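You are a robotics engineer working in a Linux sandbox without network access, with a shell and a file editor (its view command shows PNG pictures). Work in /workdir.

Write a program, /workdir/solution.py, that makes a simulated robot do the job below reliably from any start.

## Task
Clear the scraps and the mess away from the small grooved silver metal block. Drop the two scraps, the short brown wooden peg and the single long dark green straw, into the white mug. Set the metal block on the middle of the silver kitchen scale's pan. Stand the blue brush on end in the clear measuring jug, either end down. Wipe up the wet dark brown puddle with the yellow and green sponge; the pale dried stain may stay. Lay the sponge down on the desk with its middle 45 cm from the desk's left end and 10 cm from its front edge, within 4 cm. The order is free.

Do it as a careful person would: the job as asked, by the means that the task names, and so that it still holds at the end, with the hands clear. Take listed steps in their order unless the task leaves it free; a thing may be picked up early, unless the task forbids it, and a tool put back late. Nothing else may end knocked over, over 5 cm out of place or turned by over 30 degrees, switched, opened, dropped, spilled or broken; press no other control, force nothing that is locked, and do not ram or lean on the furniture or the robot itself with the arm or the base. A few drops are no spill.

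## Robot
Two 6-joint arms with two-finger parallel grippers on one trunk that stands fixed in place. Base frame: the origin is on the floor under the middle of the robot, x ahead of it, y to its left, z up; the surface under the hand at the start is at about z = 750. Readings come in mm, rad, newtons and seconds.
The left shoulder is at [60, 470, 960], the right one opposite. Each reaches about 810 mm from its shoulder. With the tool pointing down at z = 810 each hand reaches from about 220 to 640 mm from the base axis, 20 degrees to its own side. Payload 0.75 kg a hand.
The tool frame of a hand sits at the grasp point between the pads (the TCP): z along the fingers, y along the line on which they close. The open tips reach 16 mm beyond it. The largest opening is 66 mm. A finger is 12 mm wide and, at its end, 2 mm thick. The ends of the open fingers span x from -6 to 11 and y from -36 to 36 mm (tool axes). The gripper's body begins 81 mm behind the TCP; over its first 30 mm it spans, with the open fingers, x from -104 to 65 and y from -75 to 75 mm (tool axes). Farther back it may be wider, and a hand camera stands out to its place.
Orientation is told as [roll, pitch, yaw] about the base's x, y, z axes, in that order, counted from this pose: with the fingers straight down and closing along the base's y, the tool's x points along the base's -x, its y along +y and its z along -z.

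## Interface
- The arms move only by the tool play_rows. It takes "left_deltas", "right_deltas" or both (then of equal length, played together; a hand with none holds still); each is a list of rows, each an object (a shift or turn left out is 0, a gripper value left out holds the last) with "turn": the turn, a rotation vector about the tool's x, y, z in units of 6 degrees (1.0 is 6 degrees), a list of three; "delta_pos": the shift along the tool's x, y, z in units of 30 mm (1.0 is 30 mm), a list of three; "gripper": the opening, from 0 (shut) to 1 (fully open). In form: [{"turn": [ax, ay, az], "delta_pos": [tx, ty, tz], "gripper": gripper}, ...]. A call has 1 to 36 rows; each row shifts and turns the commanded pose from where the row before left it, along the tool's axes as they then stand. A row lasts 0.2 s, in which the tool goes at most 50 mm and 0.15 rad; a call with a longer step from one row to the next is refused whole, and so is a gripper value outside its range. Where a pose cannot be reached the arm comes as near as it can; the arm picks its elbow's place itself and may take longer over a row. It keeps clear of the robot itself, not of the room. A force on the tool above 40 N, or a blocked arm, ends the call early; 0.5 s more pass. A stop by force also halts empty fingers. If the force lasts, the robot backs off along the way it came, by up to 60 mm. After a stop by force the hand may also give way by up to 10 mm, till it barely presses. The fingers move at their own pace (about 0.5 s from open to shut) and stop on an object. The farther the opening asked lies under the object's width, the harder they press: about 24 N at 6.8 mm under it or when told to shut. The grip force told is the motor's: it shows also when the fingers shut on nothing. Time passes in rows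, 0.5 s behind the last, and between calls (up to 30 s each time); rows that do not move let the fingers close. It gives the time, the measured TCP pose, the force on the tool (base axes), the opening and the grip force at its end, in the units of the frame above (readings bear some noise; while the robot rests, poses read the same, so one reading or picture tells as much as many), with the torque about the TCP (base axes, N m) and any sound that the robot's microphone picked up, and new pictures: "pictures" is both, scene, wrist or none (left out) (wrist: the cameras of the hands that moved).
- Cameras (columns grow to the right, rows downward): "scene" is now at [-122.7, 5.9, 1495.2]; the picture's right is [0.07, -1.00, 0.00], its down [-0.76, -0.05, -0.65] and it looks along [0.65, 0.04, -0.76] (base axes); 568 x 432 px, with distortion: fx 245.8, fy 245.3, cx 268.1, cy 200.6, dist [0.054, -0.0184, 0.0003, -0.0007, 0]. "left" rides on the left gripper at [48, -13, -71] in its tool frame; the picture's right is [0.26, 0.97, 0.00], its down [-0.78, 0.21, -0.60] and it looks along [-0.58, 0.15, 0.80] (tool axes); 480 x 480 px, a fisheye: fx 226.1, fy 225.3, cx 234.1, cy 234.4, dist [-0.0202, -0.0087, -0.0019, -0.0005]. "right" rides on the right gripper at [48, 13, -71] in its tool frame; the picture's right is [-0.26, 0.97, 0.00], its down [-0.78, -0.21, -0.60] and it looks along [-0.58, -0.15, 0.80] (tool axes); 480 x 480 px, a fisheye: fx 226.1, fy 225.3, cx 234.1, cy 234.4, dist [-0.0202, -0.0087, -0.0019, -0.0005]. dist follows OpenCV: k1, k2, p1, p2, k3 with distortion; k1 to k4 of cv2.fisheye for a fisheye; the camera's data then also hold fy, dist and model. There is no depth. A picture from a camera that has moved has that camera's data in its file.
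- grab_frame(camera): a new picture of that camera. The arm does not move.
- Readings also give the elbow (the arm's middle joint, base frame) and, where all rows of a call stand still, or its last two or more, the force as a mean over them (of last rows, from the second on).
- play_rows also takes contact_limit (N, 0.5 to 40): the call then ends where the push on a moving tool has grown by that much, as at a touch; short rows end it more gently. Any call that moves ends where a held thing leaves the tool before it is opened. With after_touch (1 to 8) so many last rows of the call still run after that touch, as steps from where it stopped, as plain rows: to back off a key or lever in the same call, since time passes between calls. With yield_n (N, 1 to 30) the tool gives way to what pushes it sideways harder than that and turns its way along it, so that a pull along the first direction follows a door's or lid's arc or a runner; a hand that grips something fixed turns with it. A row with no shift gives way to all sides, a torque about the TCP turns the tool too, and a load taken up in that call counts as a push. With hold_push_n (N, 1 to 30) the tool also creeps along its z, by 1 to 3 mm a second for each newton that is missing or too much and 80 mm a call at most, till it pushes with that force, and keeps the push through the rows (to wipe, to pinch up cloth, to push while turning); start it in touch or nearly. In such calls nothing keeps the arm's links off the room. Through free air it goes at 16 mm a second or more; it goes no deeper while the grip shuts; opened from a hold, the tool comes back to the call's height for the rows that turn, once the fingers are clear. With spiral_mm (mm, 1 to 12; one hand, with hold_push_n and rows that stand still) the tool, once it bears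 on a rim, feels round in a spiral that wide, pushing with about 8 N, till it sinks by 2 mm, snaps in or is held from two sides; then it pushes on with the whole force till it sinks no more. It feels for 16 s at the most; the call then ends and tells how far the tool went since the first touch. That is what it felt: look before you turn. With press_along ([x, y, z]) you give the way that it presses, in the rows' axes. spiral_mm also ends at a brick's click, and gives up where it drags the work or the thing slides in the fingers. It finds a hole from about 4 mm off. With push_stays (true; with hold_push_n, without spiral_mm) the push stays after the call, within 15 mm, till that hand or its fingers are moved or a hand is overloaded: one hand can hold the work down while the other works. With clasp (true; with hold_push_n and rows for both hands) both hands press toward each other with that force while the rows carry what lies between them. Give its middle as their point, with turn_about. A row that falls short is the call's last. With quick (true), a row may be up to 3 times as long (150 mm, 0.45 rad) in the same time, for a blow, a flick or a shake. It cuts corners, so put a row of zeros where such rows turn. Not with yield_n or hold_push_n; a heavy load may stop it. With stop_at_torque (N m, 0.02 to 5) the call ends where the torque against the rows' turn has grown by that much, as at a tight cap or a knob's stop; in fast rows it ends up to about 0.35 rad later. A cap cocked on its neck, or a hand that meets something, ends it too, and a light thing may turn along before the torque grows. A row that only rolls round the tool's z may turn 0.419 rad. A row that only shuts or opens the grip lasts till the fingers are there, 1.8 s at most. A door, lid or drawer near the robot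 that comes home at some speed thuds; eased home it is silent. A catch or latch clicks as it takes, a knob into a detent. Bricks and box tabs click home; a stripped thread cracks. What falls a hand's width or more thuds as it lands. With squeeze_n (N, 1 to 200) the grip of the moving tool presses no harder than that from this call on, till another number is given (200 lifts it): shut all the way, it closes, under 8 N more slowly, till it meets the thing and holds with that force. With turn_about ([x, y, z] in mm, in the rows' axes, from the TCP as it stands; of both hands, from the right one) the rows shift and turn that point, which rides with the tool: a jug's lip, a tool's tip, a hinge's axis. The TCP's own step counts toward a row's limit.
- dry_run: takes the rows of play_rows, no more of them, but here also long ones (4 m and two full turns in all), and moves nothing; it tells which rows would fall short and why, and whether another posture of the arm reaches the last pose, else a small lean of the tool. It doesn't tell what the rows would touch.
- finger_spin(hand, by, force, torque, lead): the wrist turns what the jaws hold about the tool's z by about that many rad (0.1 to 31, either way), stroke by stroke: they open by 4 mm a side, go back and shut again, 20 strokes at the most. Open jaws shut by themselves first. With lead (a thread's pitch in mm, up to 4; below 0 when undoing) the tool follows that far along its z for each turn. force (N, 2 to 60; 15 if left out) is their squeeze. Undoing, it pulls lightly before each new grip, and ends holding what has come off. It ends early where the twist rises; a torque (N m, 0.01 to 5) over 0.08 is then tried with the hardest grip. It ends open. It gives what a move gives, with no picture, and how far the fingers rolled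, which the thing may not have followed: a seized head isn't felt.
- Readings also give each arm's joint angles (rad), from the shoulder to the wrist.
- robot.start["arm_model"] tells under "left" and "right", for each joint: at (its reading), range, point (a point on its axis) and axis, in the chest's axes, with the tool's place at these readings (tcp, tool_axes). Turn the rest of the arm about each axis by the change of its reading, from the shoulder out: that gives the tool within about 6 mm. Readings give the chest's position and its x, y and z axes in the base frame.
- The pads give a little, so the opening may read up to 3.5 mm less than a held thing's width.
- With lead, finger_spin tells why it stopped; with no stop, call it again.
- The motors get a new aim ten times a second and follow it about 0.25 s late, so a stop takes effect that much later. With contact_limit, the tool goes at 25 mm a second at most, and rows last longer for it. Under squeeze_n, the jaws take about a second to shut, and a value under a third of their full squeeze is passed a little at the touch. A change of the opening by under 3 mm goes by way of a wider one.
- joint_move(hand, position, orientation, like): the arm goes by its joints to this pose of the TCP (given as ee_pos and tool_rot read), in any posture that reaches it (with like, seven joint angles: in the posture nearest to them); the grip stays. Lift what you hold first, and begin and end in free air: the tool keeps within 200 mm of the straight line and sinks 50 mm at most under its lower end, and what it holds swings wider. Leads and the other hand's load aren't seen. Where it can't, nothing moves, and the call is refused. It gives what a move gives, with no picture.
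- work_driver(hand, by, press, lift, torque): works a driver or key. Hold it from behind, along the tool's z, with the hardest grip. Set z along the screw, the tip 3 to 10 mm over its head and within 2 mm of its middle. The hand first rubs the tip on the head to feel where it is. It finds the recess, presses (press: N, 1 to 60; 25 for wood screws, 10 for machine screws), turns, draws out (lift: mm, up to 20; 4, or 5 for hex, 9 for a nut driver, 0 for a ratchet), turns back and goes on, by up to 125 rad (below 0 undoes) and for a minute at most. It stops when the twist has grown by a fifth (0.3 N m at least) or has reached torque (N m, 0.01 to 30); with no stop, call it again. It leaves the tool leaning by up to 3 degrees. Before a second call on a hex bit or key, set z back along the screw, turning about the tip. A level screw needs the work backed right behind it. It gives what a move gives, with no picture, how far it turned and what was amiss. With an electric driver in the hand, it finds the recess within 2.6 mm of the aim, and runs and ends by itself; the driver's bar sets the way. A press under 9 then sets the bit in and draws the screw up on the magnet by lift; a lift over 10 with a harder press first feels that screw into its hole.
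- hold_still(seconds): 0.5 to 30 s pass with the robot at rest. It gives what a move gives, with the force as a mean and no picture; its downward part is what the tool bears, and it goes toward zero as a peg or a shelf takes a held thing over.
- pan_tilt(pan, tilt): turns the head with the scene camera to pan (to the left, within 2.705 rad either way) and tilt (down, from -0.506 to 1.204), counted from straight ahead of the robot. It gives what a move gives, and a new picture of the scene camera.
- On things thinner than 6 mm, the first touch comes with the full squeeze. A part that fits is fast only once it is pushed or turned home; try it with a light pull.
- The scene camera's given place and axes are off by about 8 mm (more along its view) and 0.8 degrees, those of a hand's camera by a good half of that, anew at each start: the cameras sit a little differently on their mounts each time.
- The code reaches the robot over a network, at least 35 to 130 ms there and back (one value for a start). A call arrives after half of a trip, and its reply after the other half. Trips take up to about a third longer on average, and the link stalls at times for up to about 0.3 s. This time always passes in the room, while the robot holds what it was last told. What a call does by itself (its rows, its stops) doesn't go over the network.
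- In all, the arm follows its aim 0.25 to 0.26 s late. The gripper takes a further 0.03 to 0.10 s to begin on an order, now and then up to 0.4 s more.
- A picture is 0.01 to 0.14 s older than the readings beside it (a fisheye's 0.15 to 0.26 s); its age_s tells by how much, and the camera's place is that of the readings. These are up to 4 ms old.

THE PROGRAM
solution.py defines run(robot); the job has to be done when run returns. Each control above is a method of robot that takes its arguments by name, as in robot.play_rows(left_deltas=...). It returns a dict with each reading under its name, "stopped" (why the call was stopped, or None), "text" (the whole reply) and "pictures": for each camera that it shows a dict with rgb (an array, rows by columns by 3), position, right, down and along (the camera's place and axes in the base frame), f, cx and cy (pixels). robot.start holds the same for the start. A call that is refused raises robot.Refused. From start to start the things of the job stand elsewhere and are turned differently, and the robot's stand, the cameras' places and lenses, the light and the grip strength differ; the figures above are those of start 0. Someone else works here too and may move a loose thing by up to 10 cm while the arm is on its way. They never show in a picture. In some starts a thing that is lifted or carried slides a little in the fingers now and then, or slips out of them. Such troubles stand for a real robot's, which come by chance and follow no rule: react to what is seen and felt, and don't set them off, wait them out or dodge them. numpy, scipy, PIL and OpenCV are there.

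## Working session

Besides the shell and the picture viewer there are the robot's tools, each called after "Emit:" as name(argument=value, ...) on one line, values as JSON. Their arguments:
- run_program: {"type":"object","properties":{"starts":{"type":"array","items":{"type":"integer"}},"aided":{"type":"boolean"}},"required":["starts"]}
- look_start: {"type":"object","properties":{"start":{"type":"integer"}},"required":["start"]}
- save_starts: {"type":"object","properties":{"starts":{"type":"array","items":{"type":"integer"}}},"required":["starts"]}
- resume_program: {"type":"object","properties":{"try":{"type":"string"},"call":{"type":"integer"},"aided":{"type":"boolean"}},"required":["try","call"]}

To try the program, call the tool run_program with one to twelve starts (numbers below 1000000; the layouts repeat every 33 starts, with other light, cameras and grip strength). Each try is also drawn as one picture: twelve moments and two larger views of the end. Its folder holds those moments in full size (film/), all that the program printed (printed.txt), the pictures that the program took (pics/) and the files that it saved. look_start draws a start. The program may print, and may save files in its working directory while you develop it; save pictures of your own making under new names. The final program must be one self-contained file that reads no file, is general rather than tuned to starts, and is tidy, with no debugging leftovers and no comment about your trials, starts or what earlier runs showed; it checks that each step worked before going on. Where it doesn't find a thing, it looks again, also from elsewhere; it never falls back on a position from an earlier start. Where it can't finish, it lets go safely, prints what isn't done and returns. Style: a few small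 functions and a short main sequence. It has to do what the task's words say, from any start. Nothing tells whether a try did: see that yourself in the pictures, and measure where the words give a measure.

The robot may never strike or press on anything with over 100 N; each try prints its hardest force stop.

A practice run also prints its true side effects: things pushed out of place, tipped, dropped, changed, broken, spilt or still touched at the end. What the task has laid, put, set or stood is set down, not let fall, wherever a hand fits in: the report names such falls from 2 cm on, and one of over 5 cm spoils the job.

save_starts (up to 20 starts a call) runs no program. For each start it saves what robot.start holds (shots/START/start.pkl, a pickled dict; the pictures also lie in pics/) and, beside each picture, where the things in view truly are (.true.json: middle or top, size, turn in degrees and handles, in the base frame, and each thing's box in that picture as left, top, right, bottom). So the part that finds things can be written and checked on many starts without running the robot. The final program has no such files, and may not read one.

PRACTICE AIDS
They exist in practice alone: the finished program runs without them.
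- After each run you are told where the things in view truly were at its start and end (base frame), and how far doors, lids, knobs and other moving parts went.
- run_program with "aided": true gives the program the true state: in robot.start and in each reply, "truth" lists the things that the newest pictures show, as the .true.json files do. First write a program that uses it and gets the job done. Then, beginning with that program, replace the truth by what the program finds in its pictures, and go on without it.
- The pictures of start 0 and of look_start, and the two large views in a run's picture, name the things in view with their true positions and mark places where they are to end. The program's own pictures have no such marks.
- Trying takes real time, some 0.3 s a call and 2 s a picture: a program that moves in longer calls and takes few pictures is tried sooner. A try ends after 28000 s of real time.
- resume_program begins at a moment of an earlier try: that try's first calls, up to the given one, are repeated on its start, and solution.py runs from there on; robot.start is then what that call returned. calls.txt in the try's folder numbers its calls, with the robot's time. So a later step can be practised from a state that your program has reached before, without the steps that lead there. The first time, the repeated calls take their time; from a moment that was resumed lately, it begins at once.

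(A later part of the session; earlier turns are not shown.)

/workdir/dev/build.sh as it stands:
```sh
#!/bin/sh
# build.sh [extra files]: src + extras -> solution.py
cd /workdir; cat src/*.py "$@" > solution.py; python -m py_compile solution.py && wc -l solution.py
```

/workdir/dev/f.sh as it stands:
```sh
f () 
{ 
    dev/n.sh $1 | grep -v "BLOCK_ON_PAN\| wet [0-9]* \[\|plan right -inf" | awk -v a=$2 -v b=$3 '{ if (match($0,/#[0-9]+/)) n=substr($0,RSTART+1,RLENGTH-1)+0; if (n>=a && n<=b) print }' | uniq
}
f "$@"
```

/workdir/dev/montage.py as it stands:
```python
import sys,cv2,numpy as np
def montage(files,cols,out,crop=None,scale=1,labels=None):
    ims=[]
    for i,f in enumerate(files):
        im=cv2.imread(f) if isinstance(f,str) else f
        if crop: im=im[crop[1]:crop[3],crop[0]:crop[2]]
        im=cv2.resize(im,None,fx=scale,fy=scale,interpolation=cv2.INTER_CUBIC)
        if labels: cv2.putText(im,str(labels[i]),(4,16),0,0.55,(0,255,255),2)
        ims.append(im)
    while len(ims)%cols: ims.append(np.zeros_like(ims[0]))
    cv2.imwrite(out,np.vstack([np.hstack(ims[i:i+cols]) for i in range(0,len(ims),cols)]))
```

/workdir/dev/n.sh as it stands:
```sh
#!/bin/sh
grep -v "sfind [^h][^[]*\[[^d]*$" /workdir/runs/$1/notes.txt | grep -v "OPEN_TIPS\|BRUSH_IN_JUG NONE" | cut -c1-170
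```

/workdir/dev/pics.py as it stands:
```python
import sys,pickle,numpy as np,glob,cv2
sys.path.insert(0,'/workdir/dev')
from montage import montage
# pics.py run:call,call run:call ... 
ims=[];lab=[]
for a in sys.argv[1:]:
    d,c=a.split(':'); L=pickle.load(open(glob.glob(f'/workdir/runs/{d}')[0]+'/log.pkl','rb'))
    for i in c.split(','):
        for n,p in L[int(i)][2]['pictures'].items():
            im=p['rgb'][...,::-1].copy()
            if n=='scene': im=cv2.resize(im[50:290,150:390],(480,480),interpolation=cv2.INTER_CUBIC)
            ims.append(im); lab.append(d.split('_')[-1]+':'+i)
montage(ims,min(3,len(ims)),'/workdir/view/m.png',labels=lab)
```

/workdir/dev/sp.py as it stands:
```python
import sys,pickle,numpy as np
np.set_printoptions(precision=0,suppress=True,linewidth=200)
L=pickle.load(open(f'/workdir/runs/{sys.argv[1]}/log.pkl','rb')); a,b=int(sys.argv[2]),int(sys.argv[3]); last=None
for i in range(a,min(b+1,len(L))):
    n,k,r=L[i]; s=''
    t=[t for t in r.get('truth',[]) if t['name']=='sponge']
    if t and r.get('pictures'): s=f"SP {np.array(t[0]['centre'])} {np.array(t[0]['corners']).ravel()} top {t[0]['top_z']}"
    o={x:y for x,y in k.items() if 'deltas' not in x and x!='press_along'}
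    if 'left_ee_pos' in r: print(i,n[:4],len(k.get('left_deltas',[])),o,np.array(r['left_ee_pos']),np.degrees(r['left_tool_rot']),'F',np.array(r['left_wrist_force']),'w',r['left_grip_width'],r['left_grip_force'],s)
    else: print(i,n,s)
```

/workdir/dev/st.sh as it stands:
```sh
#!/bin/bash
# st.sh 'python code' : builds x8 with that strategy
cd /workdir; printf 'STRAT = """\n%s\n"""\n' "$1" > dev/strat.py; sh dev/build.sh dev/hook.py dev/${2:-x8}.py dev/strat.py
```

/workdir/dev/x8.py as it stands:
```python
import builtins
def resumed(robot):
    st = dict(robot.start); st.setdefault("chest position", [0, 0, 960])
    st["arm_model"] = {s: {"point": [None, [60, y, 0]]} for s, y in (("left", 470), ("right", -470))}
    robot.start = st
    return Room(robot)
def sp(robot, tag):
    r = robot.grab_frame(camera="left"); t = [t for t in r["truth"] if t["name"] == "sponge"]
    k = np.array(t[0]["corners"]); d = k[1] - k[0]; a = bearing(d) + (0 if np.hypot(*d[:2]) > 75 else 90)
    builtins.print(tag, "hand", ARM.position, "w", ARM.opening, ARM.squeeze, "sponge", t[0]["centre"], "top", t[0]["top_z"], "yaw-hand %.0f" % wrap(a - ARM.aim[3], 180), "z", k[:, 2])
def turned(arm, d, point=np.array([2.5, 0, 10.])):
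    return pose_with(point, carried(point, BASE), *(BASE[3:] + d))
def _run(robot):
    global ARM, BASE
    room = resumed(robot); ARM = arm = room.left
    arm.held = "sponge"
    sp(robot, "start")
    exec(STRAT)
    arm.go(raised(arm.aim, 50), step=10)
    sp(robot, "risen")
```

```bash
cd /workdir && python dev/sp.py 032_start136 165 215 | cut -c1-260; echo; python dev/sp.py 032_start134 195 245 | cut -c1-260
```

```text
165 play 1 {} [366. 443. 798.] [ 17.  -1. 142.] F [13.  2. -7.] w 65.7 0.1 
166 play 1 {} [365. 439. 796.] [ 13.  -0. 142.] F [14.  1. -6.] w 65.7 0.1 
167 play 1 {} [363. 437. 794.] [  9.  -1. 142.] F [13.  0. -7.] w 65.7 0.1 
168 play 1 {} [360. 434. 793.] [  5.  -0. 142.] F [13. -1. -7.] w 65.7 0.3 
169 play 1 {} [358. 430. 790.] [  1.  -1. 142.] F [13.  0. -7.] w 65.7 0.2 
170 play 10 {'hold_push_n': 4} [363. 429. 783.] [ -0.   1. 142.] F [ 4. -0.  7.] w 65.8 0.9 
171 play 10 {'hold_push_n': 4} [363. 429. 770.] [ -0.   1. 142.] F [2. 1. 7.] w 65.8 0.2 
172 play 10 {'hold_push_n': 4} [364. 429. 768.] [ -0.   1. 141.] F [ 0.  2. 18.] w 65.7 0.4 
173 play 2 {} [358. 430. 771.] [  1.  -0. 142.] F [ 13.  -0. -10.] w 65.7 0.1 
174 play 2 {} [356. 429. 781.] [  1.  -1. 142.] F [ 10.  -0. -10.] w 65.7 0.3 
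175 play 3 {'squeeze_n': 10} [356. 429. 782.] [  1.  -1. 142.] F [ 7. -1. -3.] w 43.7 6.2 
176 play 8 {} [354. 432. 926.] [  1.  -1. 141.] F [ -0.  -1. -10.] w 38.4 7.8 
177 play 24 {} [328. 257. 936.] [-0. -0.  1.] F [-11.   9.  -5.] w 38.4 8.2 
178 play 9 {} [334. 252. 821.] [-1. -1.  0.] F [ 2. -2.  6.] w 38.4 7.8 
179 play 3 {} [328. 254. 792.] [-1. -1.  0.] F [ 3. -1.  6.] w 38.4 8.0 
180 play 10 {'hold_push_n': 2} [328. 254. 782.] [-1. -1.  0.] F [ 2. -1.  6.] w 38.4 7.7 
181 play 10 {'hold_push_n': 2} [328. 254. 774.] [-1. -1.  0.] F [ 1. -1.  6.] w 38.4 8.1 
182 play 10 {'hold_push_n': 2} [328. 253. 769.] [-1. -1.  0.] F [0. 0. 9.] w 38.4 7.5 
183 play 10 {'hold_push_n': 2} [328. 253. 768.] [-1. -1.  0.] F [ 3. -3.  8.] w 37.8 8.8 
184 play 36 {'hold_push_n': 2} [325. 266. 770.] [-0. -0.  0.] F [-9.  8.  5.] w 33.0 10.2 
185 play 36 {'hold_push_n': 2} [325. 266. 769.] [ 0. -0.  0.] F [-9.  9.  6.] w 33.3 9.4 
186 play 10 {'hold_push_n': 2} [330. 312. 768.] [-1. -1. -0.] F [  8. -16.   7.] w 38.5 12.0 
187 play 9 {} [321. 326. 914.] [1. 1. 0.] F [  1.   1. -10.] w 37.8 7.7 
188 play 9 {} [353.  77. 924.] [  0.   0. -53.] F [-10.  16.  -3.] w 37.8 7.6 
189 pan_ 0 {'pan': 0.3, 'tilt': 0.92} [353.  76. 924.] [  0.  -0. -53.] F [-12.  16.  -2.] w 37.8 8.0 SP [354.  69. 918.] [403.  44. 911. 365. 119. 910. 305.  95. 925. 343.  19. 927.] top 939.0
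190 play 2 {} [354.  73. 869.] [  0.  -1. -54.] F [ 3. -3.  4.] w 37.8 7.8 
191 play 5 {} [354.  72. 808.] [  0.  -1. -54.] F [ 2. -3.  6.] w 37.8 8.3 
192 play 2 {} [357.  68. 787.] [  0.   0. -54.] F [-11.  15.   4.] w 37.8 7.5 
193 play 10 {'hold_push_n': 2} [358.  67. 774.] [  0.  -0. -54.] F [-6.  7.  5.] w 37.8 7.7 
194 play 10 {'hold_push_n': 2} [359.  66. 771.] [  0.  -0. -54.] F [-6.  6.  8.] w 37.9 8.2 
195 play 10 {'hold_push_n': 2} [359.  66. 771.] [  0.  -0. -54.] F [-5.  7.  8.] w 37.9 8.0 
196 play 1 {} [358.  67. 771.] [  0.   0. -54.] F [-3.  2.  0.] w 37.9 8.6 
197 play 1 {} [358.  68. 771.] [  0.   1. -54.] F [-6.  6. -1.] w 37.9 8.0 
198 play 1 {} [357.  70. 772.] [  0.   1. -54.] F [-3.  4. -4.] w 37.8 8.2 
199 play 1 {} [356.  71. 772.] [  0.   1. -54.] F [-2.  1. -5.] w 37.8 7.9 
200 play 1 {} [355.  72. 772.] [  0.   2. -54.] F [ 1. -1. -8.] w 37.8 8.0 
201 play 1 {} [355.  72. 774.] [  0.   2. -54.] F [ 3. -4. -9.] w 37.8 7.9 
202 play 3 {'squeeze_n': 200} [354.  72. 775.] [  0.   2. -54.] F [ 1. -1. -7.] w 65.9 0.4 
203 grab_frame SP [355.  64. 766.] [399.  34. 779. 366. 117. 754. 310.  94. 779. 344.  11. 779.] top 782.0
204 play 7 {} [357.  72. 837.] [  0.   2. -54.] F [-1.  1. -9.] w 65.9 0.3 
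205 grab_frame SP [358.  63. 828.] [403.  33. 839. 367. 116. 817. 312.  93. 817. 348.  10. 839.] top 845.0
206 play 4 {} [361.  64. 818.] [  0.  -0. -54.] F [ 2. -3.  4.] w 65.9 0.3 
207 play 10 {'hold_push_n': 4} [361.  64. 787.] [  0.  -1. -54.] F [ 2. -4.  5.] w 65.9 0.3 
208 play 10 {'hold_push_n': 4} [362.  64. 772.] [  0.  -1. -54.] F [ 1. -1. 11.] w 65.8 0.1 
209 play 10 {'hold_push_n': 4} [362.  64. 772.] [  0.  -1. -54.] F [ 1. -1. 10.] w 65.8 0.0 
210 play 1 {} [361.  65. 772.] [  0.  -0. -54.] F [ 7. -9.  2.] w 65.8 0.1 
211 play 1 {} [361.  65. 772.] [  0.  -0. -53.] F [ 10. -15.  -2.] w 65.8 0.0 
212 play 1 {} [358.  69. 772.] [  0.   1. -54.] F [ 4. -5. -3.] w 65.9 0.4 
213 play 1 {} [358.  70. 772.] [  0.   1. -54.] F [ 4. -6. -6.] w 65.9 0.2 
214 play 1 {} [357.  71. 772.] [  0.   2. -54.] F [ 2. -6. -8.] w 65.9 0.2 
215 play 1 {} [356.  72. 774.] [  0.   2. -53.] F [  5.  -8. -10.] w 65.9 0.2 

195 play 1 {} [367. 458. 802.] [-30.   1. -38.] F [14.  4. -7.] w 66.1 0.2 
196 play 1 {} [361. 453. 801.] [-29.   1. -38.] F [15.  4. -7.] w 66.1 0.0 
197 play 1 {} [357. 449. 802.] [-29.   1. -38.] F [15.  3. -7.] w 66.1 0.0 
198 play 1 {} [355. 445. 800.] [-26.   1. -37.] F [13.  2. -7.] w 66.1 0.0 
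199 play 1 {} [352. 442. 797.] [-21.   1. -37.] F [14.  2. -6.] w 66.1 0.1 
200 play 1 {} [350. 440. 795.] [-18.   1. -37.] F [14.  2. -8.] w 66.1 0.0 
201 play 1 {} [348. 437. 793.] [-13.   1. -37.] F [14.  1. -8.] w 66.1 0.1 
202 play 1 {} [346. 434. 792.] [-10.   1. -37.] F [14.  0. -8.] w 66.1 0.0 
203 play 1 {} [343. 431. 789.] [ -5.   1. -37.] F [14.  0. -8.] w 66.1 0.0 
204 play 1 {} [341. 427. 787.] [ -1.   1. -37.] F [13. -1. -8.] w 66.1 0.0 
205 play 10 {'hold_push_n': 4} [345. 426. 781.] [ -0.   0. -37.] F [4. 1. 7.] w 66.1 0.0 
206 play 10 {'hold_push_n': 4} [346. 426. 766.] [ -0.   0. -37.] F [3. 0. 8.] w 66.1 0.0 
207 play 10 {'hold_push_n': 4} [346. 426. 766.] [  0.  -0. -37.] F [ 1.  0. 12.] w 65.8 0.0 
208 play 2 {} [340. 427. 772.] [ -1.   1. -37.] F [ 11.  -2. -11.] w 66.1 0.1 
209 play 1 {} [339. 427. 778.] [ -1.   1. -37.] F [  8.  -2. -10.] w 66.1 0.0 
210 play 3 {'squeeze_n': 10} [339. 427. 779.] [ -1.   1. -37.] F [ 8. -2.  0.] w 42.0 6.4 
211 play 8 {} [339. 426. 927.] [ -1.   2. -37.] F [ -1.  -0. -10.] w 34.3 7.5 
212 play 24 {} [280. 312. 932.] [  -1.   -1. -179.] F [ 3. -1. -3.] w 34.6 7.6 
213 play 9 {} [283. 309. 822.] [   0.    0. -180.] F [ 2. -2.  7.] w 34.6 7.6 
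214 play 3 {} [277. 312. 792.] [   0.    0. -180.] F [ 4. -2.  6.] w 34.6 8.5 
215 play 10 {'hold_push_n': 2} [276. 313. 784.] [   0.    0. -180.] F [ 4. -3.  7.] w 34.6 7.8 
216 play 10 {'hold_push_n': 2} [276. 313. 779.] [   0.    0. -180.] F [ 3. -2.  9.] w 34.6 8.7 
217 play 10 {'hold_push_n': 2} [276. 313. 778.] [  -0.    0. -180.] F [-0. -0.  9.] w 34.6 8.6 
218 play 36 {'hold_push_n': 2} [279. 298. 770.] [  1.   0. 180.] F [  8. -13.   7.] w 35.0 9.9 
219 play 36 {'hold_push_n': 2} [279. 298. 770.] [  1.   0. 180.] F [  8. -14.   7.] w 35.0 9.9 
220 play 10 {'hold_push_n': 2} [276. 249. 773.] [  -0.   -0. -180.] F [-8. 14.  9.] w 34.6 8.5 
221 play 8 {} [273. 248. 917.] [  -1.   -1. -180.] F [-0.  2. -9.] w 34.6 7.6 
222 play 21 {} [318.  48. 924.] [ -0.   1. -58.] F [-11.  19.  -4.] w 34.6 8.7 
223 pan_ 0 {'pan': 0.3, 'tilt': 0.92} [319.  48. 925.] [ -0.   1. -58.] F [-10.  19.  -4.] w 34.6 7.9 SP [320.  52. 910.] [370.  38. 899. 322. 105. 897. 271.  67. 896. 321.  -2. 921.] top 928.0
224 play 2 {} [320.  46. 869.] [ -0.   0. -58.] F [ 4. -3.  5.] w 34.6 7.2 
225 play 5 {} [320.  45. 808.] [ -0.   0. -58.] F [ 3. -4.  7.] w 34.6 7.3 
226 play 2 {} [317.  49. 793.] [ -0.   0. -58.] F [ 2. -5.  5.] w 34.6 7.9 
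227 play 10 {'hold_push_n': 2} [317.  48. 779.] [ -0.   0. -58.] F [ 1. -1.  8.] w 34.6 7.7 
228 play 10 {'hold_push_n': 2} [317.  48. 778.] [ -0.   0. -58.] F [-1.  2.  7.] w 34.6 8.1 
229 play 1 {} [316.  50. 778.] [ -0.   1. -58.] F [-4.  8.  3.] w 34.6 8.0 
230 play 1 {} [315.  52. 778.] [ -0.   1. -58.] F [ 0. -1. -1.] w 34.6 8.5 
231 play 1 {} [314.  53. 778.] [ -0.   2. -58.] F [-1.  4. -3.] w 34.6 8.6 
232 play 1 {} [314.  54. 778.] [ -0.   2. -58.] F [ 0. -1. -3.] w 34.6 8.5 
233 play 1 {} [313.  55. 779.] [ -0.   2. -58.] F [ 2. -4. -6.] w 34.6 8.6 
234 play 1 {} [312.  56. 780.] [ -0.   3. -58.] F [ 0.  2. -6.] w 34.6 8.0 
235 play 1 {} [312.  56. 781.] [ -0.   3. -58.] F [ 0. -0. -8.] w 34.6 8.4 
236 play 3 {'squeeze_n': 200} [313.  56. 781.] [  0.   3. -58.] F [ 5. -7. -8.] w 65.5 0.6 
237 grab_frame SP [314.  61. 766.] [365.  43. 753. 312. 115. 779. 263.  80. 753. 316.   7. 779.] top 782.0
238 play 7 {} [313.  56. 843.] [  0.   3. -58.] F [-2.  2. -9.] w 65.5 0.2 
239 grab_frame SP [314.  61. 827.] [365.  40. 823. 312. 115. 835. 263.  81. 829. 316.   6. 817.] top 861.0
240 play 2 {} [314.  54. 868.] [  0.   3. -58.] F [-0.  2. -8.] w 65.5 0.1 
241 play 20 {} [ 251.  590. 1101.] [-0.  1. -0.] F [ -7.  -5. -10.] w 65.5 0.3 
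242 pan_ 0 {'pan': 0.3, 'tilt': 0.92} [ 251.  591. 1102.] [-0.  1.  0.] F [ -7.  -6. -12.] w 65.5 0.3 SP [ 251.  589. 1084.] [ 300.  562. 1077.  296.  622. 1082.  203.  616. 1090.  207.  556. 1086.] top 1116.0
243 pan_ 0 {'pan': 0.6, 'tilt': 0.8} [ 252.  592. 1103.] [-0.  0.  0.] F [-4. -2. -5.] w 65.5 0.4 SP [ 252.  590. 1085.] [ 300.  563. 1079.  297.  623. 1084.  204.  617. 1091.  207.  557. 1087.] top 1117.0
244 pan_ 0 {'pan': 0.0, 'tilt': 1.05} [ 252.  592. 1103.] [-0.  0.  0.] F [-4. -3. -3.] w 65.5 0.1 SP [ 252.  590. 1085.] [ 300.  563. 1079.  297.  623. 1084.  204.  617. 1092.  208.  557. 1087.] top 1118.0
245 play 23 {} [ 320.  395. 1040.] [  1.  -1. 135.] F [-10.   5.  -5.] w 65.5 0.1 
```

```bash
cd /workdir && cat dev/strat.py; cat runs/033_start136/printed.txt | tail; cat runs/034_start134/printed.txt | tail; cat dev/x7.py | head -40
```

```text
STRAT = """

arm.rise(4); arm.release(); sp(robot, "open"); BASE = arm.aim.copy()
for lean in (20, -20, 0):
    arm.go(turned(arm, [0, lean, 0])); sp(robot, f"lean {lean}")

"""
    _run(spy)
    ~~~~^^^^^
  File "solution.py", line 1296, in _run
    exec(STRAT)
    ~~~~^^^^^^^
  File "<string>", line 5, in <module>
  File "solution.py", line 1290, in turned
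    return pose_with(point, carried(point, BASE), *(BASE[3:] + d))
                                           ^^^^
NameError: name 'BASE' is not defined
    _run(spy)
    ~~~~^^^^^
  File "solution.py", line 1296, in _run
    exec(STRAT)
    ~~~~^^^^^^^
  File "<string>", line 5, in <module>
  File "solution.py", line 1290, in turned
    return pose_with(point, carried(point, BASE), *(BASE[3:] + d))
                                           ^^^^
NameError: name 'BASE' is not defined
import builtins
def _run(robot):
    room = Room(robot); recover(room); arm = room.left
    home = room.things["sponge"].at
    def sponge():
        fetch(room, arm, "sponge")
        print("held", arm.opening)
        set_down(room, arm, plan_set_down(room, arm, [home]))
    def brush():
        fetch(room, arm, "brush"); arm.look()
        pose = shifted(plan_upright(room, arm, room.need("jug").at + 4 * UP, 175), arm.offset())
        arm.travel([*raised(pose, 80)[:4], 0, 0], room.posts())
        arm.travel(raised(pose, 215), room.posts())
        for d in ([0, 0, 185], [-30, 25, 185], [20, -30, 175]):
            arm.settle(shifted(pose, d)); arm.look(); print("look", arm.aim)
        room.head_view()
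    attempt(sponge); recover(room)
    attempt(brush); pickle.dump(arm.load, open("load.pkl", "wb"))
```

```bash
cd /workdir && sed -i 's/    exec(STRAT)/    globals().update(arm=arm, robot=robot, room=room); exec(STRAT, globals())/' dev/x8.py && bash dev/st.sh '
arm.rise(4); arm.release(); sp(robot, "open"); BASE = arm.aim.copy()
for lean in (20, -20, 0):
    arm.go(turned(arm, [0, lean, 0])); sp(robot, f"lean {lean}")
'
```

```text
1305 solution.py
```

Emit:
resume_program(try="032_start136", call=195, aided=true)

```text
start 136: the program ran to its end; ended at 379 s after 18 calls; force stops 0; side effects: none; picture: runs/035_start136/film.png
truly, at the start (base frame, mm): dowel middle [414.0, 25.0, 754.0], turned -90.0 degrees; mug middle [480.0, 299.0, 797.0], turned -3.0 degrees; long drinking straw middle [369.0, 218.0, 753.0], turned 20.0 degrees; aluminium offcut middle [408.0, 86.0, 760.0], turned -51.0 degrees; kitchen scale pan top [448.0, -110.0, 768.0], turned -90.0 degrees; dish brush middle [290.0, 60.0, 770.0], turned -90.0 degrees; measuring jug middle [583.0, 73.0, 822.0], turned -165.0 degrees; sponge middle [377.0, 451.0, 766.0]; desk front strip top [390.0, -450.0, 750.0], turned -90.0 degrees; kitchen scale tare button middle [344.0, -165.0, 769.0], slid to -0.0 (shut 0.0, open 2.0); kitchen scale middle [430.0, -110.0, 759.0], turned -90.0 degrees
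truly, at the end (base frame, mm): mug middle [480.0, 299.0, 797.0], turned -3.0 degrees; aluminium offcut middle [450.0, -101.0, 778.0], turned -44.0 degrees; kitchen scale pan top [448.0, -110.0, 768.0], turned -90.0 degrees; dish brush middle [561.0, 74.0, 866.0], turned -21.0 degrees; measuring jug middle [583.0, 73.0, 822.0], turned -165.0 degrees; sponge middle [358.0, 64.0, 766.0]; desk front strip top [390.0, -450.0, 750.0], turned -90.0 degrees; kitchen scale middle [430.0, -110.0, 759.0], turned -90.0 degrees; kitchen scale tare button middle [344.0, -165.0, 769.0], slid to -0.0 (shut 0.0, open 2.0); dial middle [590.0, 250.0, 798.0], turned to 0.0 degrees (shut 0.0, open 355.0); kitchen timer middle [590.0, 250.0, 767.0], turned -90.0 degrees; top desk pedestal drawer middle [533.0, 180.0, 503.0], slid to 0.0 (shut 0.0, open 455.0); short stirring straw middle [738.0, 238.0, 794.0], turned -90.0 degrees; short stirring straw middle [738.0, 262.0, 794.0], turned -90.0 degrees; control key middle [555.0, -368.0, 770.0], slid to -0.0 (shut 0.0, open 3.0); function key middle [564.0, -393.0, 770.0], slid to -0.0 (shut 0.0, open 3.0)
truly, parts that move: kitchen scale tare button slides from 0 (shut) to 2 (open) mm: -0 at the start, -0 to -0 on the way, -0 at the end; dial turns from 0 (shut) to 355 (open) degrees: 0 at the start, 0 to 0 on the way, 0 at the end; top desk pedestal drawer slides from 0 (shut) to 455 (open) mm: 0 at the start, 0 to 0 on the way, 0 at the end; control key slides from 0 (shut) to 3 (open) mm: -0 at the start, -0 to -0 on the way, -0 at the end; function key slides from 0 (shut) to 3 (open) mm: -0 at the start, -0 to -0 on the way, -0 at the end
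start hand [358.8  65.9 771.2] w 37.9 8.7 sponge [357.0, 59.0, 767.0] top 786.0 yaw-hand -11 z [758. 756. 778. 778.]
open hand [354.9  71.8 774.5] w 65.9 0.2 sponge [355.0, 63.0, 766.0] top 782.0 yaw-hand -14 z [779. 753. 779. 779.]
lean 20 hand [355.6  72.4 778.1] w 65.9 0.4 sponge [351.0, 59.0, 772.0] top 794.0 yaw-hand -13 z [764. 778. 779. 766.]
lean -20 hand [359.8  64.4 791.6] w 65.9 0.2 sponge [361.0, 60.0, 781.0] top 812.0 yaw-hand -9 z [776. 783. 786. 779.]
lean 0 hand [357.1  70.4 775.7] w 65.8 0.1 sponge [357.0, 64.0, 766.0] top 782.0 yaw-hand -9 z [779. 779. 779. 753.]
risen hand [356.4  72.3 823. ] w 65.8 0.0 sponge [358.0, 64.0, 766.0] top 782.0 yaw-hand -9 z [779. 779. 779. 767.]
```

Emit:
resume_program(try="032_start134", call=228, aided=true)

```text
start 134: the program ran to its end; ended at 471 s after 18 calls; force stops 0; side effects: none; picture: runs/036_start134/film.png
truly, at the start (base frame, mm): dowel middle [364.0, 25.0, 754.0], turned -90.0 degrees; mug middle [436.0, 251.0, 797.0], turned 84.0 degrees; long drinking straw middle [319.0, 218.0, 753.0], turned 20.0 degrees; aluminium offcut middle [340.0, 113.0, 760.0], turned 97.0 degrees; kitchen scale pan top [398.0, -110.0, 768.0], turned -90.0 degrees; dish brush middle [240.0, 60.0, 770.0], turned -90.0 degrees; measuring jug middle [598.0, 67.0, 822.0], turned -79.0 degrees; sponge middle [356.0, 450.0, 766.0]; desk front strip top [340.0, -450.0, 750.0], turned -90.0 degrees; kitchen scale middle [380.0, -110.0, 759.0], turned -90.0 degrees; kitchen scale tare button middle [294.0, -165.0, 769.0], slid to -0.0 (shut 0.0, open 2.0); dial middle [540.0, 250.0, 798.0], turned to 0.0 degrees (shut 0.0, open 355.0); kitchen timer middle [540.0, 250.0, 767.0], turned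 -90.0 degrees
truly, at the end (base frame, mm): mug middle [436.0, 251.0, 797.0], turned 84.0 degrees; long drinking straw middle [429.0, 248.0, 813.0], turned 113.0 degrees; aluminium offcut middle [396.0, -105.0, 778.0], turned 45.0 degrees; kitchen scale pan top [398.0, -110.0, 768.0], turned -90.0 degrees; dish brush middle [586.0, 127.0, 867.0], turned -76.0 degrees; measuring jug middle [598.0, 67.0, 822.0], turned -79.0 degrees; sponge middle [315.0, 63.0, 766.0]; desk front strip top [340.0, -450.0, 750.0], turned -90.0 degrees; kitchen scale middle [380.0, -110.0, 759.0], turned -90.0 degrees; kitchen scale tare button middle [294.0, -165.0, 769.0], slid to -0.0 (shut 0.0, open 2.0); dial middle [540.0, 250.0, 798.0], turned to 0.0 degrees (shut 0.0, open 355.0); kitchen timer middle [540.0, 250.0, 767.0], turned -90.0 degrees; control key middle [505.0, -368.0, 770.0], slid to -0.0 (shut 0.0, open 3.0); function key middle [514.0, -393.0, 770.0], slid to -0.0 (shut 0.0, open 3.0); alt key middle [522.0, -415.0, 770.0], slid to -0.0 (shut 0.0, open 3.0); shift key middle [525.0, -368.0, 771.0], slid to -0.0 (shut 0.0, open 3.0)
truly, parts that move: kitchen scale tare button slides from 0 (shut) to 2 (open) mm: -0 at the start, -0 to -0 on the way, -0 at the end; dial turns from 0 (shut) to 355 (open) degrees: 0 at the start, 0 to 0 on the way, 0 at the end; control key slides from 0 (shut) to 3 (open) mm: -0 at the start, -0 to -0 on the way, -0 at the end; function key slides from 0 (shut) to 3 (open) mm: -0 at the start, -0 to -0 on the way, -0 at the end; alt key slides from 0 (shut) to 3 (open) mm: -0 at the start, -0 to -0 on the way, -0 at the end; shift key slides from 0 (shut) to 3 (open) mm: -0 at the start, -0 to -0 on the way, -0 at the end
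start hand [317.3  48.3 778.1] w 34.6 8.8 sponge [318.0, 53.0, 767.0] top 783.0 yaw-hand 4 z [755. 754. 753. 779.]
open hand [312.9  56.4 781.6] w 65.5 0.0 sponge [314.0, 61.0, 766.0] top 782.0 yaw-hand 4 z [753. 779. 779. 779.]
lean 20 hand [312.2  57.3 786.1] w 65.5 0.0 sponge [314.0, 60.0, 766.0] top 782.0 yaw-hand 3 z [753. 753. 779. 779.]
lean -20 hand [316.6  48.2 798.5] w 65.5 0.2 sponge [314.0, 61.0, 766.0] top 782.0 yaw-hand -1 z [779. 779. 779. 767.]
lean 0 hand [314.9  53.8 786.5] w 65.5 0.3 sponge [316.0, 62.0, 768.0] top 788.0 yaw-hand 0 z [778. 778. 759. 760.]
risen hand [313.1  55.7 829.3] w 65.5 0.1 sponge [315.0, 63.0, 766.0] top 782.0 yaw-hand 3 z [753. 753. 767. 779.]
```

```bash
cd /workdir && bash dev/f.sh 032_start138 150 290 | cut -c1-150 | head -70; python dev/sp.py 032_start138 172 200 | cut -c1-260
```

```text
#150 PICKED brush left w 24.1 20.5 offset [-1.8 -0.5]
   plan left 21.41 [565.9  89.2 949.  100.  -80.2   0. ] room 8.88 
   #157 sfind jug  [568.2  88.8 750. ] 0.0 0.63 d [1.7 0. ]
   #158 wfind JUG_FROM_ABOVE  [562.9  86.2 750. ] 0.0 0.49 d [-2.9 -6.1]
   #158 wfind BRUSH_HEAD  [582.8  68.9 963.8] 280.0 0.51 d [  0.1 -26. ]
   #162 sfind jug  [566.4  88.8 750. ] 0.0 0.64 d [-1.8  0. ]
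#166 touch left [566.4  96.7 963.2] load low 768.17
   #171 sfind BRUSH_IN_JUG  [560.2 122.7 750. ] 35.07 0.61 d [-2.2 33.9]
#171 SURVEY t 314.0 ['block', 'sponge', 'standing brush'] wet 206 block off [-3.2  3.8  0. ]
   plan left 47.47 [266.  405.1 769.7 -72.6  -5.    0. ] room 34.28 [  0.   0.  -5. -28.]
   #176 wfind sponge  [288.6 422.8 746.6] -75.0 0.76 d [-1.4  2.4]
   #179 wfind sponge  [290.2 423.4 749.4] -75.0 0.73 d [1.6 0.7]
#187 touch left [318.5 427.5 782.3] load low 768.4
#201 touch left [268.8 411.1 785.8] load low 770.05
PRINT #205 the fingers missed the sponge
   #208 sfind BRUSH_IN_JUG  [560.1 122.6 750. ] 35.07 0.61 d [-4.2 33.6]
#208 SURVEY t 375.3 ['block', 'sponge', 'standing brush'] wet 206 block off [-3.1  4.2  0. ]
   plan left -8.01 [259.9 401.7 768.2 -60.6 -20.    0. ] room 99.62 [  0.   0. -20.  28.]
   #213 wfind sponge  [228.9 402.5 750.1] -60.6 0.75 d [-2.9  3.8]
   #216 wfind sponge  [231.  402.4 748.8] -60.0 0.78 d [ 2.1 -0.1]
#220 SHORT left  row 2 (row 2: the arm would meet the robot's body; short by 0.0 mm and 0.0 rad)
#220 touch left [251.6 385.6 807.5] load low 795.01
#236 touch left [262.4 406.3 792. ] load low 777.72
PRINT #240 the fingers missed the sponge
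   #243 sfind BRUSH_IN_JUG  [559.8 122.6 750. ] 35.07 0.62 d [-3.8 33.9]
#243 SURVEY t 432.1 ['block', 'sponge', 'standing brush'] wet 206 block off [-3.1  4.1  0. ]
   plan left -21.08 [255.2 404.6 768.2 -61.  -20.    0. ] room 104.56 [  0.   0. -20.  28.]
   DRAW sponge 43.07 [230.2 398.3 793.   -1.    0.    0. ] [ 65.  -37.5   0. ]
   #247 wfind sponge  [223.  402.8 749.8] -62.2 0.78 d [-4.1  0.9]
   #250 wfind sponge  [224.9 402.6 746.9] -61.8 0.68 d [ 1.9 -0.2]
#253 touch left [228.1 410.2 795.5] load low 779.48
   #258 sfind BRUSH_IN_JUG  [560.  122.8 750. ] 34.8 0.62 d [-3.6 34.1]
#258 SURVEY t 468.3 ['block', 'sponge', 'standing brush'] wet 208 block off [-3.   3.9  0. ]
   plan left 46.26 [308.2 373.5 769.3 -63.  -10.    0. ] room 57.38 [  0.   0. -10.  28.]
   #263 wfind sponge  [278.5 372.2 749. ] -65.0 0.77 d [-2.6  2.8]
   #266 wfind sponge  [280.3 371.8 747.5] -65.4 0.76 d [ 1.8 -0.3]
#270 SHORT left  row 4 (row 4: the arm would meet the robot's body; short by 0.0 mm and 0.0 rad)
#270 touch left [263.8 355.7 807.8] load low 794.24
#286 touch left [310.6 377.5 790.2] load low 774.9
PRINT #290 the fingers missed the sponge
172 play 3 {'squeeze_n': 200} [ 252.  604. 1068.] [-1.  1. -0.] F [7. 4. 2.] w 66.1 0.0 
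173 play 13 {} [292. 419. 901.] [  0.   5. -72.] F [1. 0. 7.] w 66.1 0.0 
174 play 1 {} [292. 418. 900.] [  0.   5. -73.] F [ 2. -0. -1.] w 66.1 0.0 
175 play 2 {} [292. 418. 876.] [  0.   5. -73.] F [ 0. -1.  8.] w 66.1 0.0 
176 grab_frame SP [292. 420. 766.] [333. 385. 753. 309. 471. 753. 251. 455. 753. 275. 369. 767.] top 782.0
177 play 1 {} [289. 418. 874.] [ -0.   5. -75.] F [ 3. -1.  5.] w 66.1 0.0 
178 play 5 {} [290. 418. 810.] [  0.   5. -75.] F [ 2. -0.  8.] w 66.1 0.1 
179 grab_frame SP [292. 420. 766.] [333. 385. 753. 309. 471. 753. 251. 455. 753. 275. 369. 767.] top 782.0
180 play 3 {'squeeze_n': 200} [290. 419. 809.] [  0.   5. -75.] F [0. 0. 8.] w 66.1 0.0 
181 play 5 {} [312. 427. 836.] [-28.   4. -78.] F [-12.   0.   2.] w 66.1 0.2 
182 play 3 {} [316. 427. 807.] [-28.   4. -78.] F [-10.   1.   6.] w 66.1 0.0 
183 play 10 {'hold_push_n': 2} [317. 427. 800.] [-28.   4. -78.] F [-7. -1.  7.] w 66.1 0.0 
184 play 10 {'hold_push_n': 2} [318. 427. 793.] [-28.   4. -78.] F [-6. -0.  6.] w 66.1 0.0 
185 play 10 {'hold_push_n': 2} [318. 427. 787.] [-28.   4. -78.] F [-4.  0.  7.] w 66.1 0.1 
186 play 10 {'hold_push_n': 2} [318. 427. 782.] [-28.   4. -78.] F [-4.  1. 10.] w 65.8 0.1 
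187 play 10 {'hold_push_n': 2} [318. 428. 782.] [-28.   4. -78.] F [-4.  1.  8.] w 65.5 0.0 
188 play 3 {} [314. 427. 796.] [-29.   4. -78.] F [  6.   0. -10.] w 66.1 0.0 
189 play 1 {} [314. 427. 802.] [-30.   4. -78.] F [  2.  -0. -11.] w 66.1 0.0 
190 play 1 {} [312. 427. 804.] [-29.   4. -78.] F [13.  1. -8.] w 66.1 0.1 
191 play 1 {} [303. 423. 803.] [-30.   4. -78.] F [13.  0. -7.] w 66.1 0.0 
192 play 1 {} [297. 420. 802.] [-30.   4. -78.] F [13.  1. -7.] w 66.1 0.1 
193 play 1 {} [291. 420. 801.] [-29.   5. -78.] F [12. -1. -8.] w 66.1 0.1 
194 play 1 {} [288. 418. 800.] [-25.   5. -77.] F [11. -1. -8.] w 66.1 0.1 
195 play 1 {} [283. 418. 798.] [-22.   5. -77.] F [12. -1. -7.] w 66.1 0.0 
196 play 1 {} [280. 417. 796.] [-18.   5. -77.] F [12. -2. -8.] w 66.1 0.1 
197 play 1 {} [277. 416. 794.] [-14.   5. -76.] F [10. -2. -7.] w 66.1 0.0 
198 play 1 {} [273. 415. 792.] [ -9.   5. -76.] F [11. -2. -8.] w 66.1 0.1 
199 play 1 {} [270. 414. 792.] [ -5.   5. -76.] F [12. -2. -8.] w 66.1 0.0 
200 play 1 {} [265. 413. 788.] [ -1.   6. -75.] F [11. -4. -9.] w 66.1 0.1 
```

```bash
cd /workdir && python dev/sp.py 032_start138 201 208 | cut -c1-260; python dev/sp.py 032_start138 263 292 | cut -c1-200; bash dev/f.sh 032_start138 291 800 | grep -v "sfind\|wfind"| cut -c1-150 | head -60; python dev/pics.py 032_start138:176,179,266
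```

```text
201 play 10 {'hold_push_n': 4} [269. 411. 786.] [  0.   5. -75.] F [2. 1. 9.] w 66.1 0.1 
202 play 2 {} [264. 413. 795.] [ -1.   5. -75.] F [  4.  -2. -12.] w 66.1 0.0 
203 play 1 {} [263. 413. 798.] [ -1.   5. -75.] F [  3.   0. -13.] w 66.1 0.0 
204 play 3 {'squeeze_n': 10} [263. 412. 799.] [ -1.   5. -75.] F [-1. -1. -1.] w 2.5 10.2 
205 play 3 {'squeeze_n': 200} [263. 412. 799.] [ -1.   5. -75.] F [ 3. -1. -8.] w 65.5 0.1 
206 play 4 {} [262. 414. 868.] [ -1.   6. -75.] F [  2.  -0. -10.] w 65.5 0.0 
207 play 13 {} [ 253.  598. 1081.] [-0.  0. -1.] F [-6. -6. -8.] w 65.5 0.0 
208 pan_ 0 {'pan': 0.3, 'tilt': 0.92} [ 253.  599. 1082.] [-0.  0. -1.] F [-6. -6. -9.] w 65.5 0.0 SP [232. 398. 766.] [281. 375. 753. 236. 452. 753. 184. 422. 779. 229. 345. 779.] top 782.0
263 grab_frame SP [282. 368. 766.] [328. 341. 767. 290. 422. 753. 236. 396. 753. 274. 315. 753.] top 782.0
264 play 1 {} [280. 367. 876.] [ -1.  10. -65.] F [ 8. -5.  1.] w 65.5 0.1 
265 play 5 {} [281. 366. 813.] [  0.   9. -65.] F [ 1. -1.  7.] w 65.5 0.0 
266 grab_frame SP [282. 368. 766.] [328. 341. 767. 290. 422. 753. 236. 396. 753. 274. 315. 753.] top 782.0
267 play 3 {'squeeze_n': 200} [281. 367. 812.] [ -0.  10. -65.] F [ 0. -2.  6.] w 65.5 0.1 
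268 play 5 {} [261. 359. 829.] [ 28.   9. -61.] F [ 7. -7. -8.] w 65.5 0.0 
269 play 2 {} [264. 356. 810.] [ 29.   8. -61.] F [ 1. -1.  8.] w 65.5 0.1 
270 play 10 {'hold_push_n': 2} [264. 356. 808.] [ 29.   8. -61.] F [ 1. -2.  7.] w 65.5 0.1 
271 play 3 {} [259. 361. 822.] [ 28.  10. -61.] F [  1.   2. -13.] w 65.5 0.1 
272 play 1 {} [260. 361. 828.] [ 28.  10. -61.] F [ -1.  -0. -13.] w 65.5 0.1 
273 play 1 {} [266. 357. 832.] [ 28.  10. -61.] F [-5.  5. -4.] w 65.5 0.0 
274 play 1 {} [273. 360. 832.] [ 28.   9. -61.] F [-5.  3.  6.] w 65.5 0.0 
275 play 1 {} [280. 364. 830.] [ 28.   9. -61.] F [-3.  1.  7.] w 65.5 0.0 
276 play 1 {} [284. 368. 828.] [ 28.   9. -61.] F [-3.  1.  7.] w 65.5 0.0 
277 play 1 {} [284. 372. 824.] [ 24.  10. -62.] F [-5.  3.  1.] w 65.5 0.0 
278 play 1 {} [290. 371. 824.] [ 20.  10. -63.] F [-7.  4.  2.] w 65.5 0.1 
279 play 1 {} [294. 370. 824.] [ 16.  10. -63.] F [-9.  6.  5.] w 65.5 0.0 
280 play 1 {} [297. 374. 820.] [ 12.  11. -64.] F [-8.  4.  4.] w 65.5 0.1 
281 play 1 {} [301. 374. 818.] [  8.  10. -65.] F [-10.   5.   2.] w 65.5 0.1 
282 play 1 {} [304. 376. 817.] [  4.  10. -65.] F [-11.   4.   2.] w 65.5 0.0 
283 play 1 {} [308. 379. 815.] [  0.  10. -66.] F [-9.  4.  2.] w 65.5 0.1 
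284 play 10 {'hold_push_n': 4} [310. 378. 803.] [  0.  10. -66.] F [-1. -1.  7.] w 65.5 0.1 
285 play 10 {'hold_push_n': 4} [311. 378. 794.] [  0.  10. -66.] F [ 2. -2.  9.] w 65.5 0.3 
286 play 10 {'hold_push_n': 4} [311. 378. 790.] [  0.  10. -66.] F [-2. -0. 11.] w 65.5 0.0 
287 play 2 {} [305. 381. 796.] [ -1.  12. -66.] F [  2.  -2. -11.] w 65.5 0.0 
288 play 1 {} [304. 382. 801.] [ -1.  12. -66.] F [ -2.  -1. -12.] w 65.5 0.0 
289 play 3 {'squeeze_n': 10} [305. 381. 803.] [ -1.  12. -66.] F [ 4. -3. -8.] w 0.0 16.3 
290 play 3 {'squeeze_n': 200} [305. 381. 803.] [ -1.  12. -66.] F [-0. -0.  1.] w 65.5 0.1 
291 play 4 {} [307. 380. 870.] [ -1.  12. -66.] F [ -0.  -1. -10.] w 65.5 0.1 
292 play 12 {} [ 257.  594. 1086.] [ 0.  1. -1.] F [-5. -5. -8.] w 65.5 0.0 
#293 SURVEY t 525.5 ['block', 'sponge', 'standing brush'] wet 208 block off [-3.1  4.   0. ]
   plan left 43.31 [303.6 373.6 768.2 -64.6 -20.    0. ] room 59.23 [  0.   0. -20.  28.]
#305 SHORT left  row 1 (row 1: the arm would meet the robot's body; short by 0.0 mm and 0.0 rad)
#305 touch left [258.1 356.6 808. ] load low 795.47
#321 touch left [305.5 379.2 789.4] load low 775.27
PRINT #325 the fingers missed the sponge
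#328 SURVEY t 580.5 ['block', 'sponge', 'standing brush'] wet 208 block off [-3.   3.9  0. ]
   plan left 39.4 [299.7 375.6 768.2 -65.  -20.    0. ] room 63.23 [  0.   0. -20.  28.]
#340 SHORT left  row 4 (row 4: the arm would meet the robot's body; short by 0.0 mm and 0.0 rad)
#340 touch left [259.2 359.3 807.2] load low 794.68
#356 touch left [301.8 381.7 789.7] load low 775.56
PRINT #360 the fingers missed the sponge
#363 SURVEY t 639.0 ['block', 'sponge', 'standing brush'] wet 208 block off [-3.2  3.8  0. ]
   plan left 36.46 [297.2 377.6 768.2 -65.4 -20.    0. ] room 65.61 [  0.   0. -20.  28.]
#375 SHORT left  row 3 (row 3: the arm would meet the robot's body; short by 0.0 mm and 0.0 rad)
#375 touch left [258.2 363.7 807.6] load low 795.13
#391 touch left [299.5 384.3 789.7] load low 775.48
PRINT #395 the fingers missed the sponge
#398 SURVEY t 694.3 ['block', 'sponge', 'standing brush'] wet 208 block off [-3.1  4.   0. ]
   plan left 31.94 [293.3 380.1 768.2 -66.  -20.    0. ] room 69.19 [  0.   0. -20.  28.]
#409 SHORT left  row 3 (row 3: the arm would meet the robot's body; short by 4.0 mm and 0.0 rad)
#410 SHORT left  row 2 (row 2: the arm would meet the robot's body; short by 4.0 mm and 0.0 rad)
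#411 SHORT left  row 1 (row 1: the arm would meet the robot's body; short by 3.0 mm and 0.0 rad)
PRINT #411 the left arm does not get to its aim
#414 SURVEY t 727.6 ['block', 'sponge', 'standing brush'] wet 208 block off [-3.1  4.2  0. ]
   plan left 32.37 [293.3 380.3 768.2 -65.6 -20.    0. ] room 69.06 [  0.   0. -20.  28.]
#426 SHORT left  row 1 (row 1: the arm would meet the robot's body; short by 0.0 mm and 0.0 rad)
#426 touch left [259.9 364.4 807.8] load low 795.25
#442 touch left [295.  384.9 788.7] load low 774.55
PRINT #446 the fingers missed the sponge
#449 SURVEY t 783.7 ['block', 'sponge', 'standing brush'] wet 208 block off [-3.1  4.2  0. ]
   plan left 28.87 [289.8 382.8 768.2 -65.6 -20.    0. ] room 72.12 [  0.   0. -20.  28.]
#461 SHORT left  row 3 (row 3: the arm would meet the robot's body; short by 0.0 mm and 0.0 rad)
#461 touch left [259.4 368.5 807.4] load low 794.88
#477 touch left [291.5 387.9 790.1] load low 775.9
PRINT #481 the fingers missed the sponge
#484 SURVEY t 837.7 ['block', 'sponge', 'standing brush'] wet 209 block off [-2.7  4.2  0. ]
   plan left 22.49 [285.4 384.8 768.2 -67.4 -20.    0. ] room 77.2 [  0.   0. -20.  28.]
#496 SHORT left  row 4 (row 4: the arm would meet the robot's body; short by 0.0 mm and 0.0 rad)
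#496 touch left [260.4 370.8 807.4] load low 794.81
#512 touch left [286.8 390.2 790.2] load low 776.06
PRINT #516 the fingers missed the sponge
#519 SURVEY t 893.0 ['block', 'sponge', 'standing brush'] wet 209 block off [-3.2  3.9  0. ]
   plan left 15.48 [282.8 386.8 768.2 -72.  -20.    0. ] room 82.94 [  0.   0. -20.  28.]
#531 SHORT left  row 2 (row 2: the arm would meet the robot's body; short by 0.0 mm and 0.0 rad)
#531 touch left [263.6 378.4 809.5] load low 796.99
#547 touch left [285.4 392.9 790.6] load low 776.46
PRINT #551 the fingers missed the sponge
#554 SURVEY t 950.2 ['block', 'sponge', 'standing brush'] wet 209 block off [-3.1  3.9  0. ]
   plan left 6.58 [276.6 389.9 768.2 -75.4 -20.    0. ] room 91.65 [  0.   0. -20.  28.]
#565 SHORT left  row 4 (row 4: the arm would meet the robot's body; short by 5.0 mm and 0.0 rad)
#566 SHORT left  row 1 (row 1: the arm would meet the robot's body; short by 4.0 mm and 0.0 rad)
#567 SHORT left  row 1 (row 1: the arm would meet the robot's body; short by 3.0 mm and 0.0 rad)
PRINT #567 the left arm does not get to its aim
#570 SURVEY t 979.3 ['block', 'sponge', 'standing brush'] wet 265 block off [-2.8  4.4  0. ]
PRINT #570 Not done: the puddle is not wiped up; the sponge is not in its place
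cpu 217.45
```

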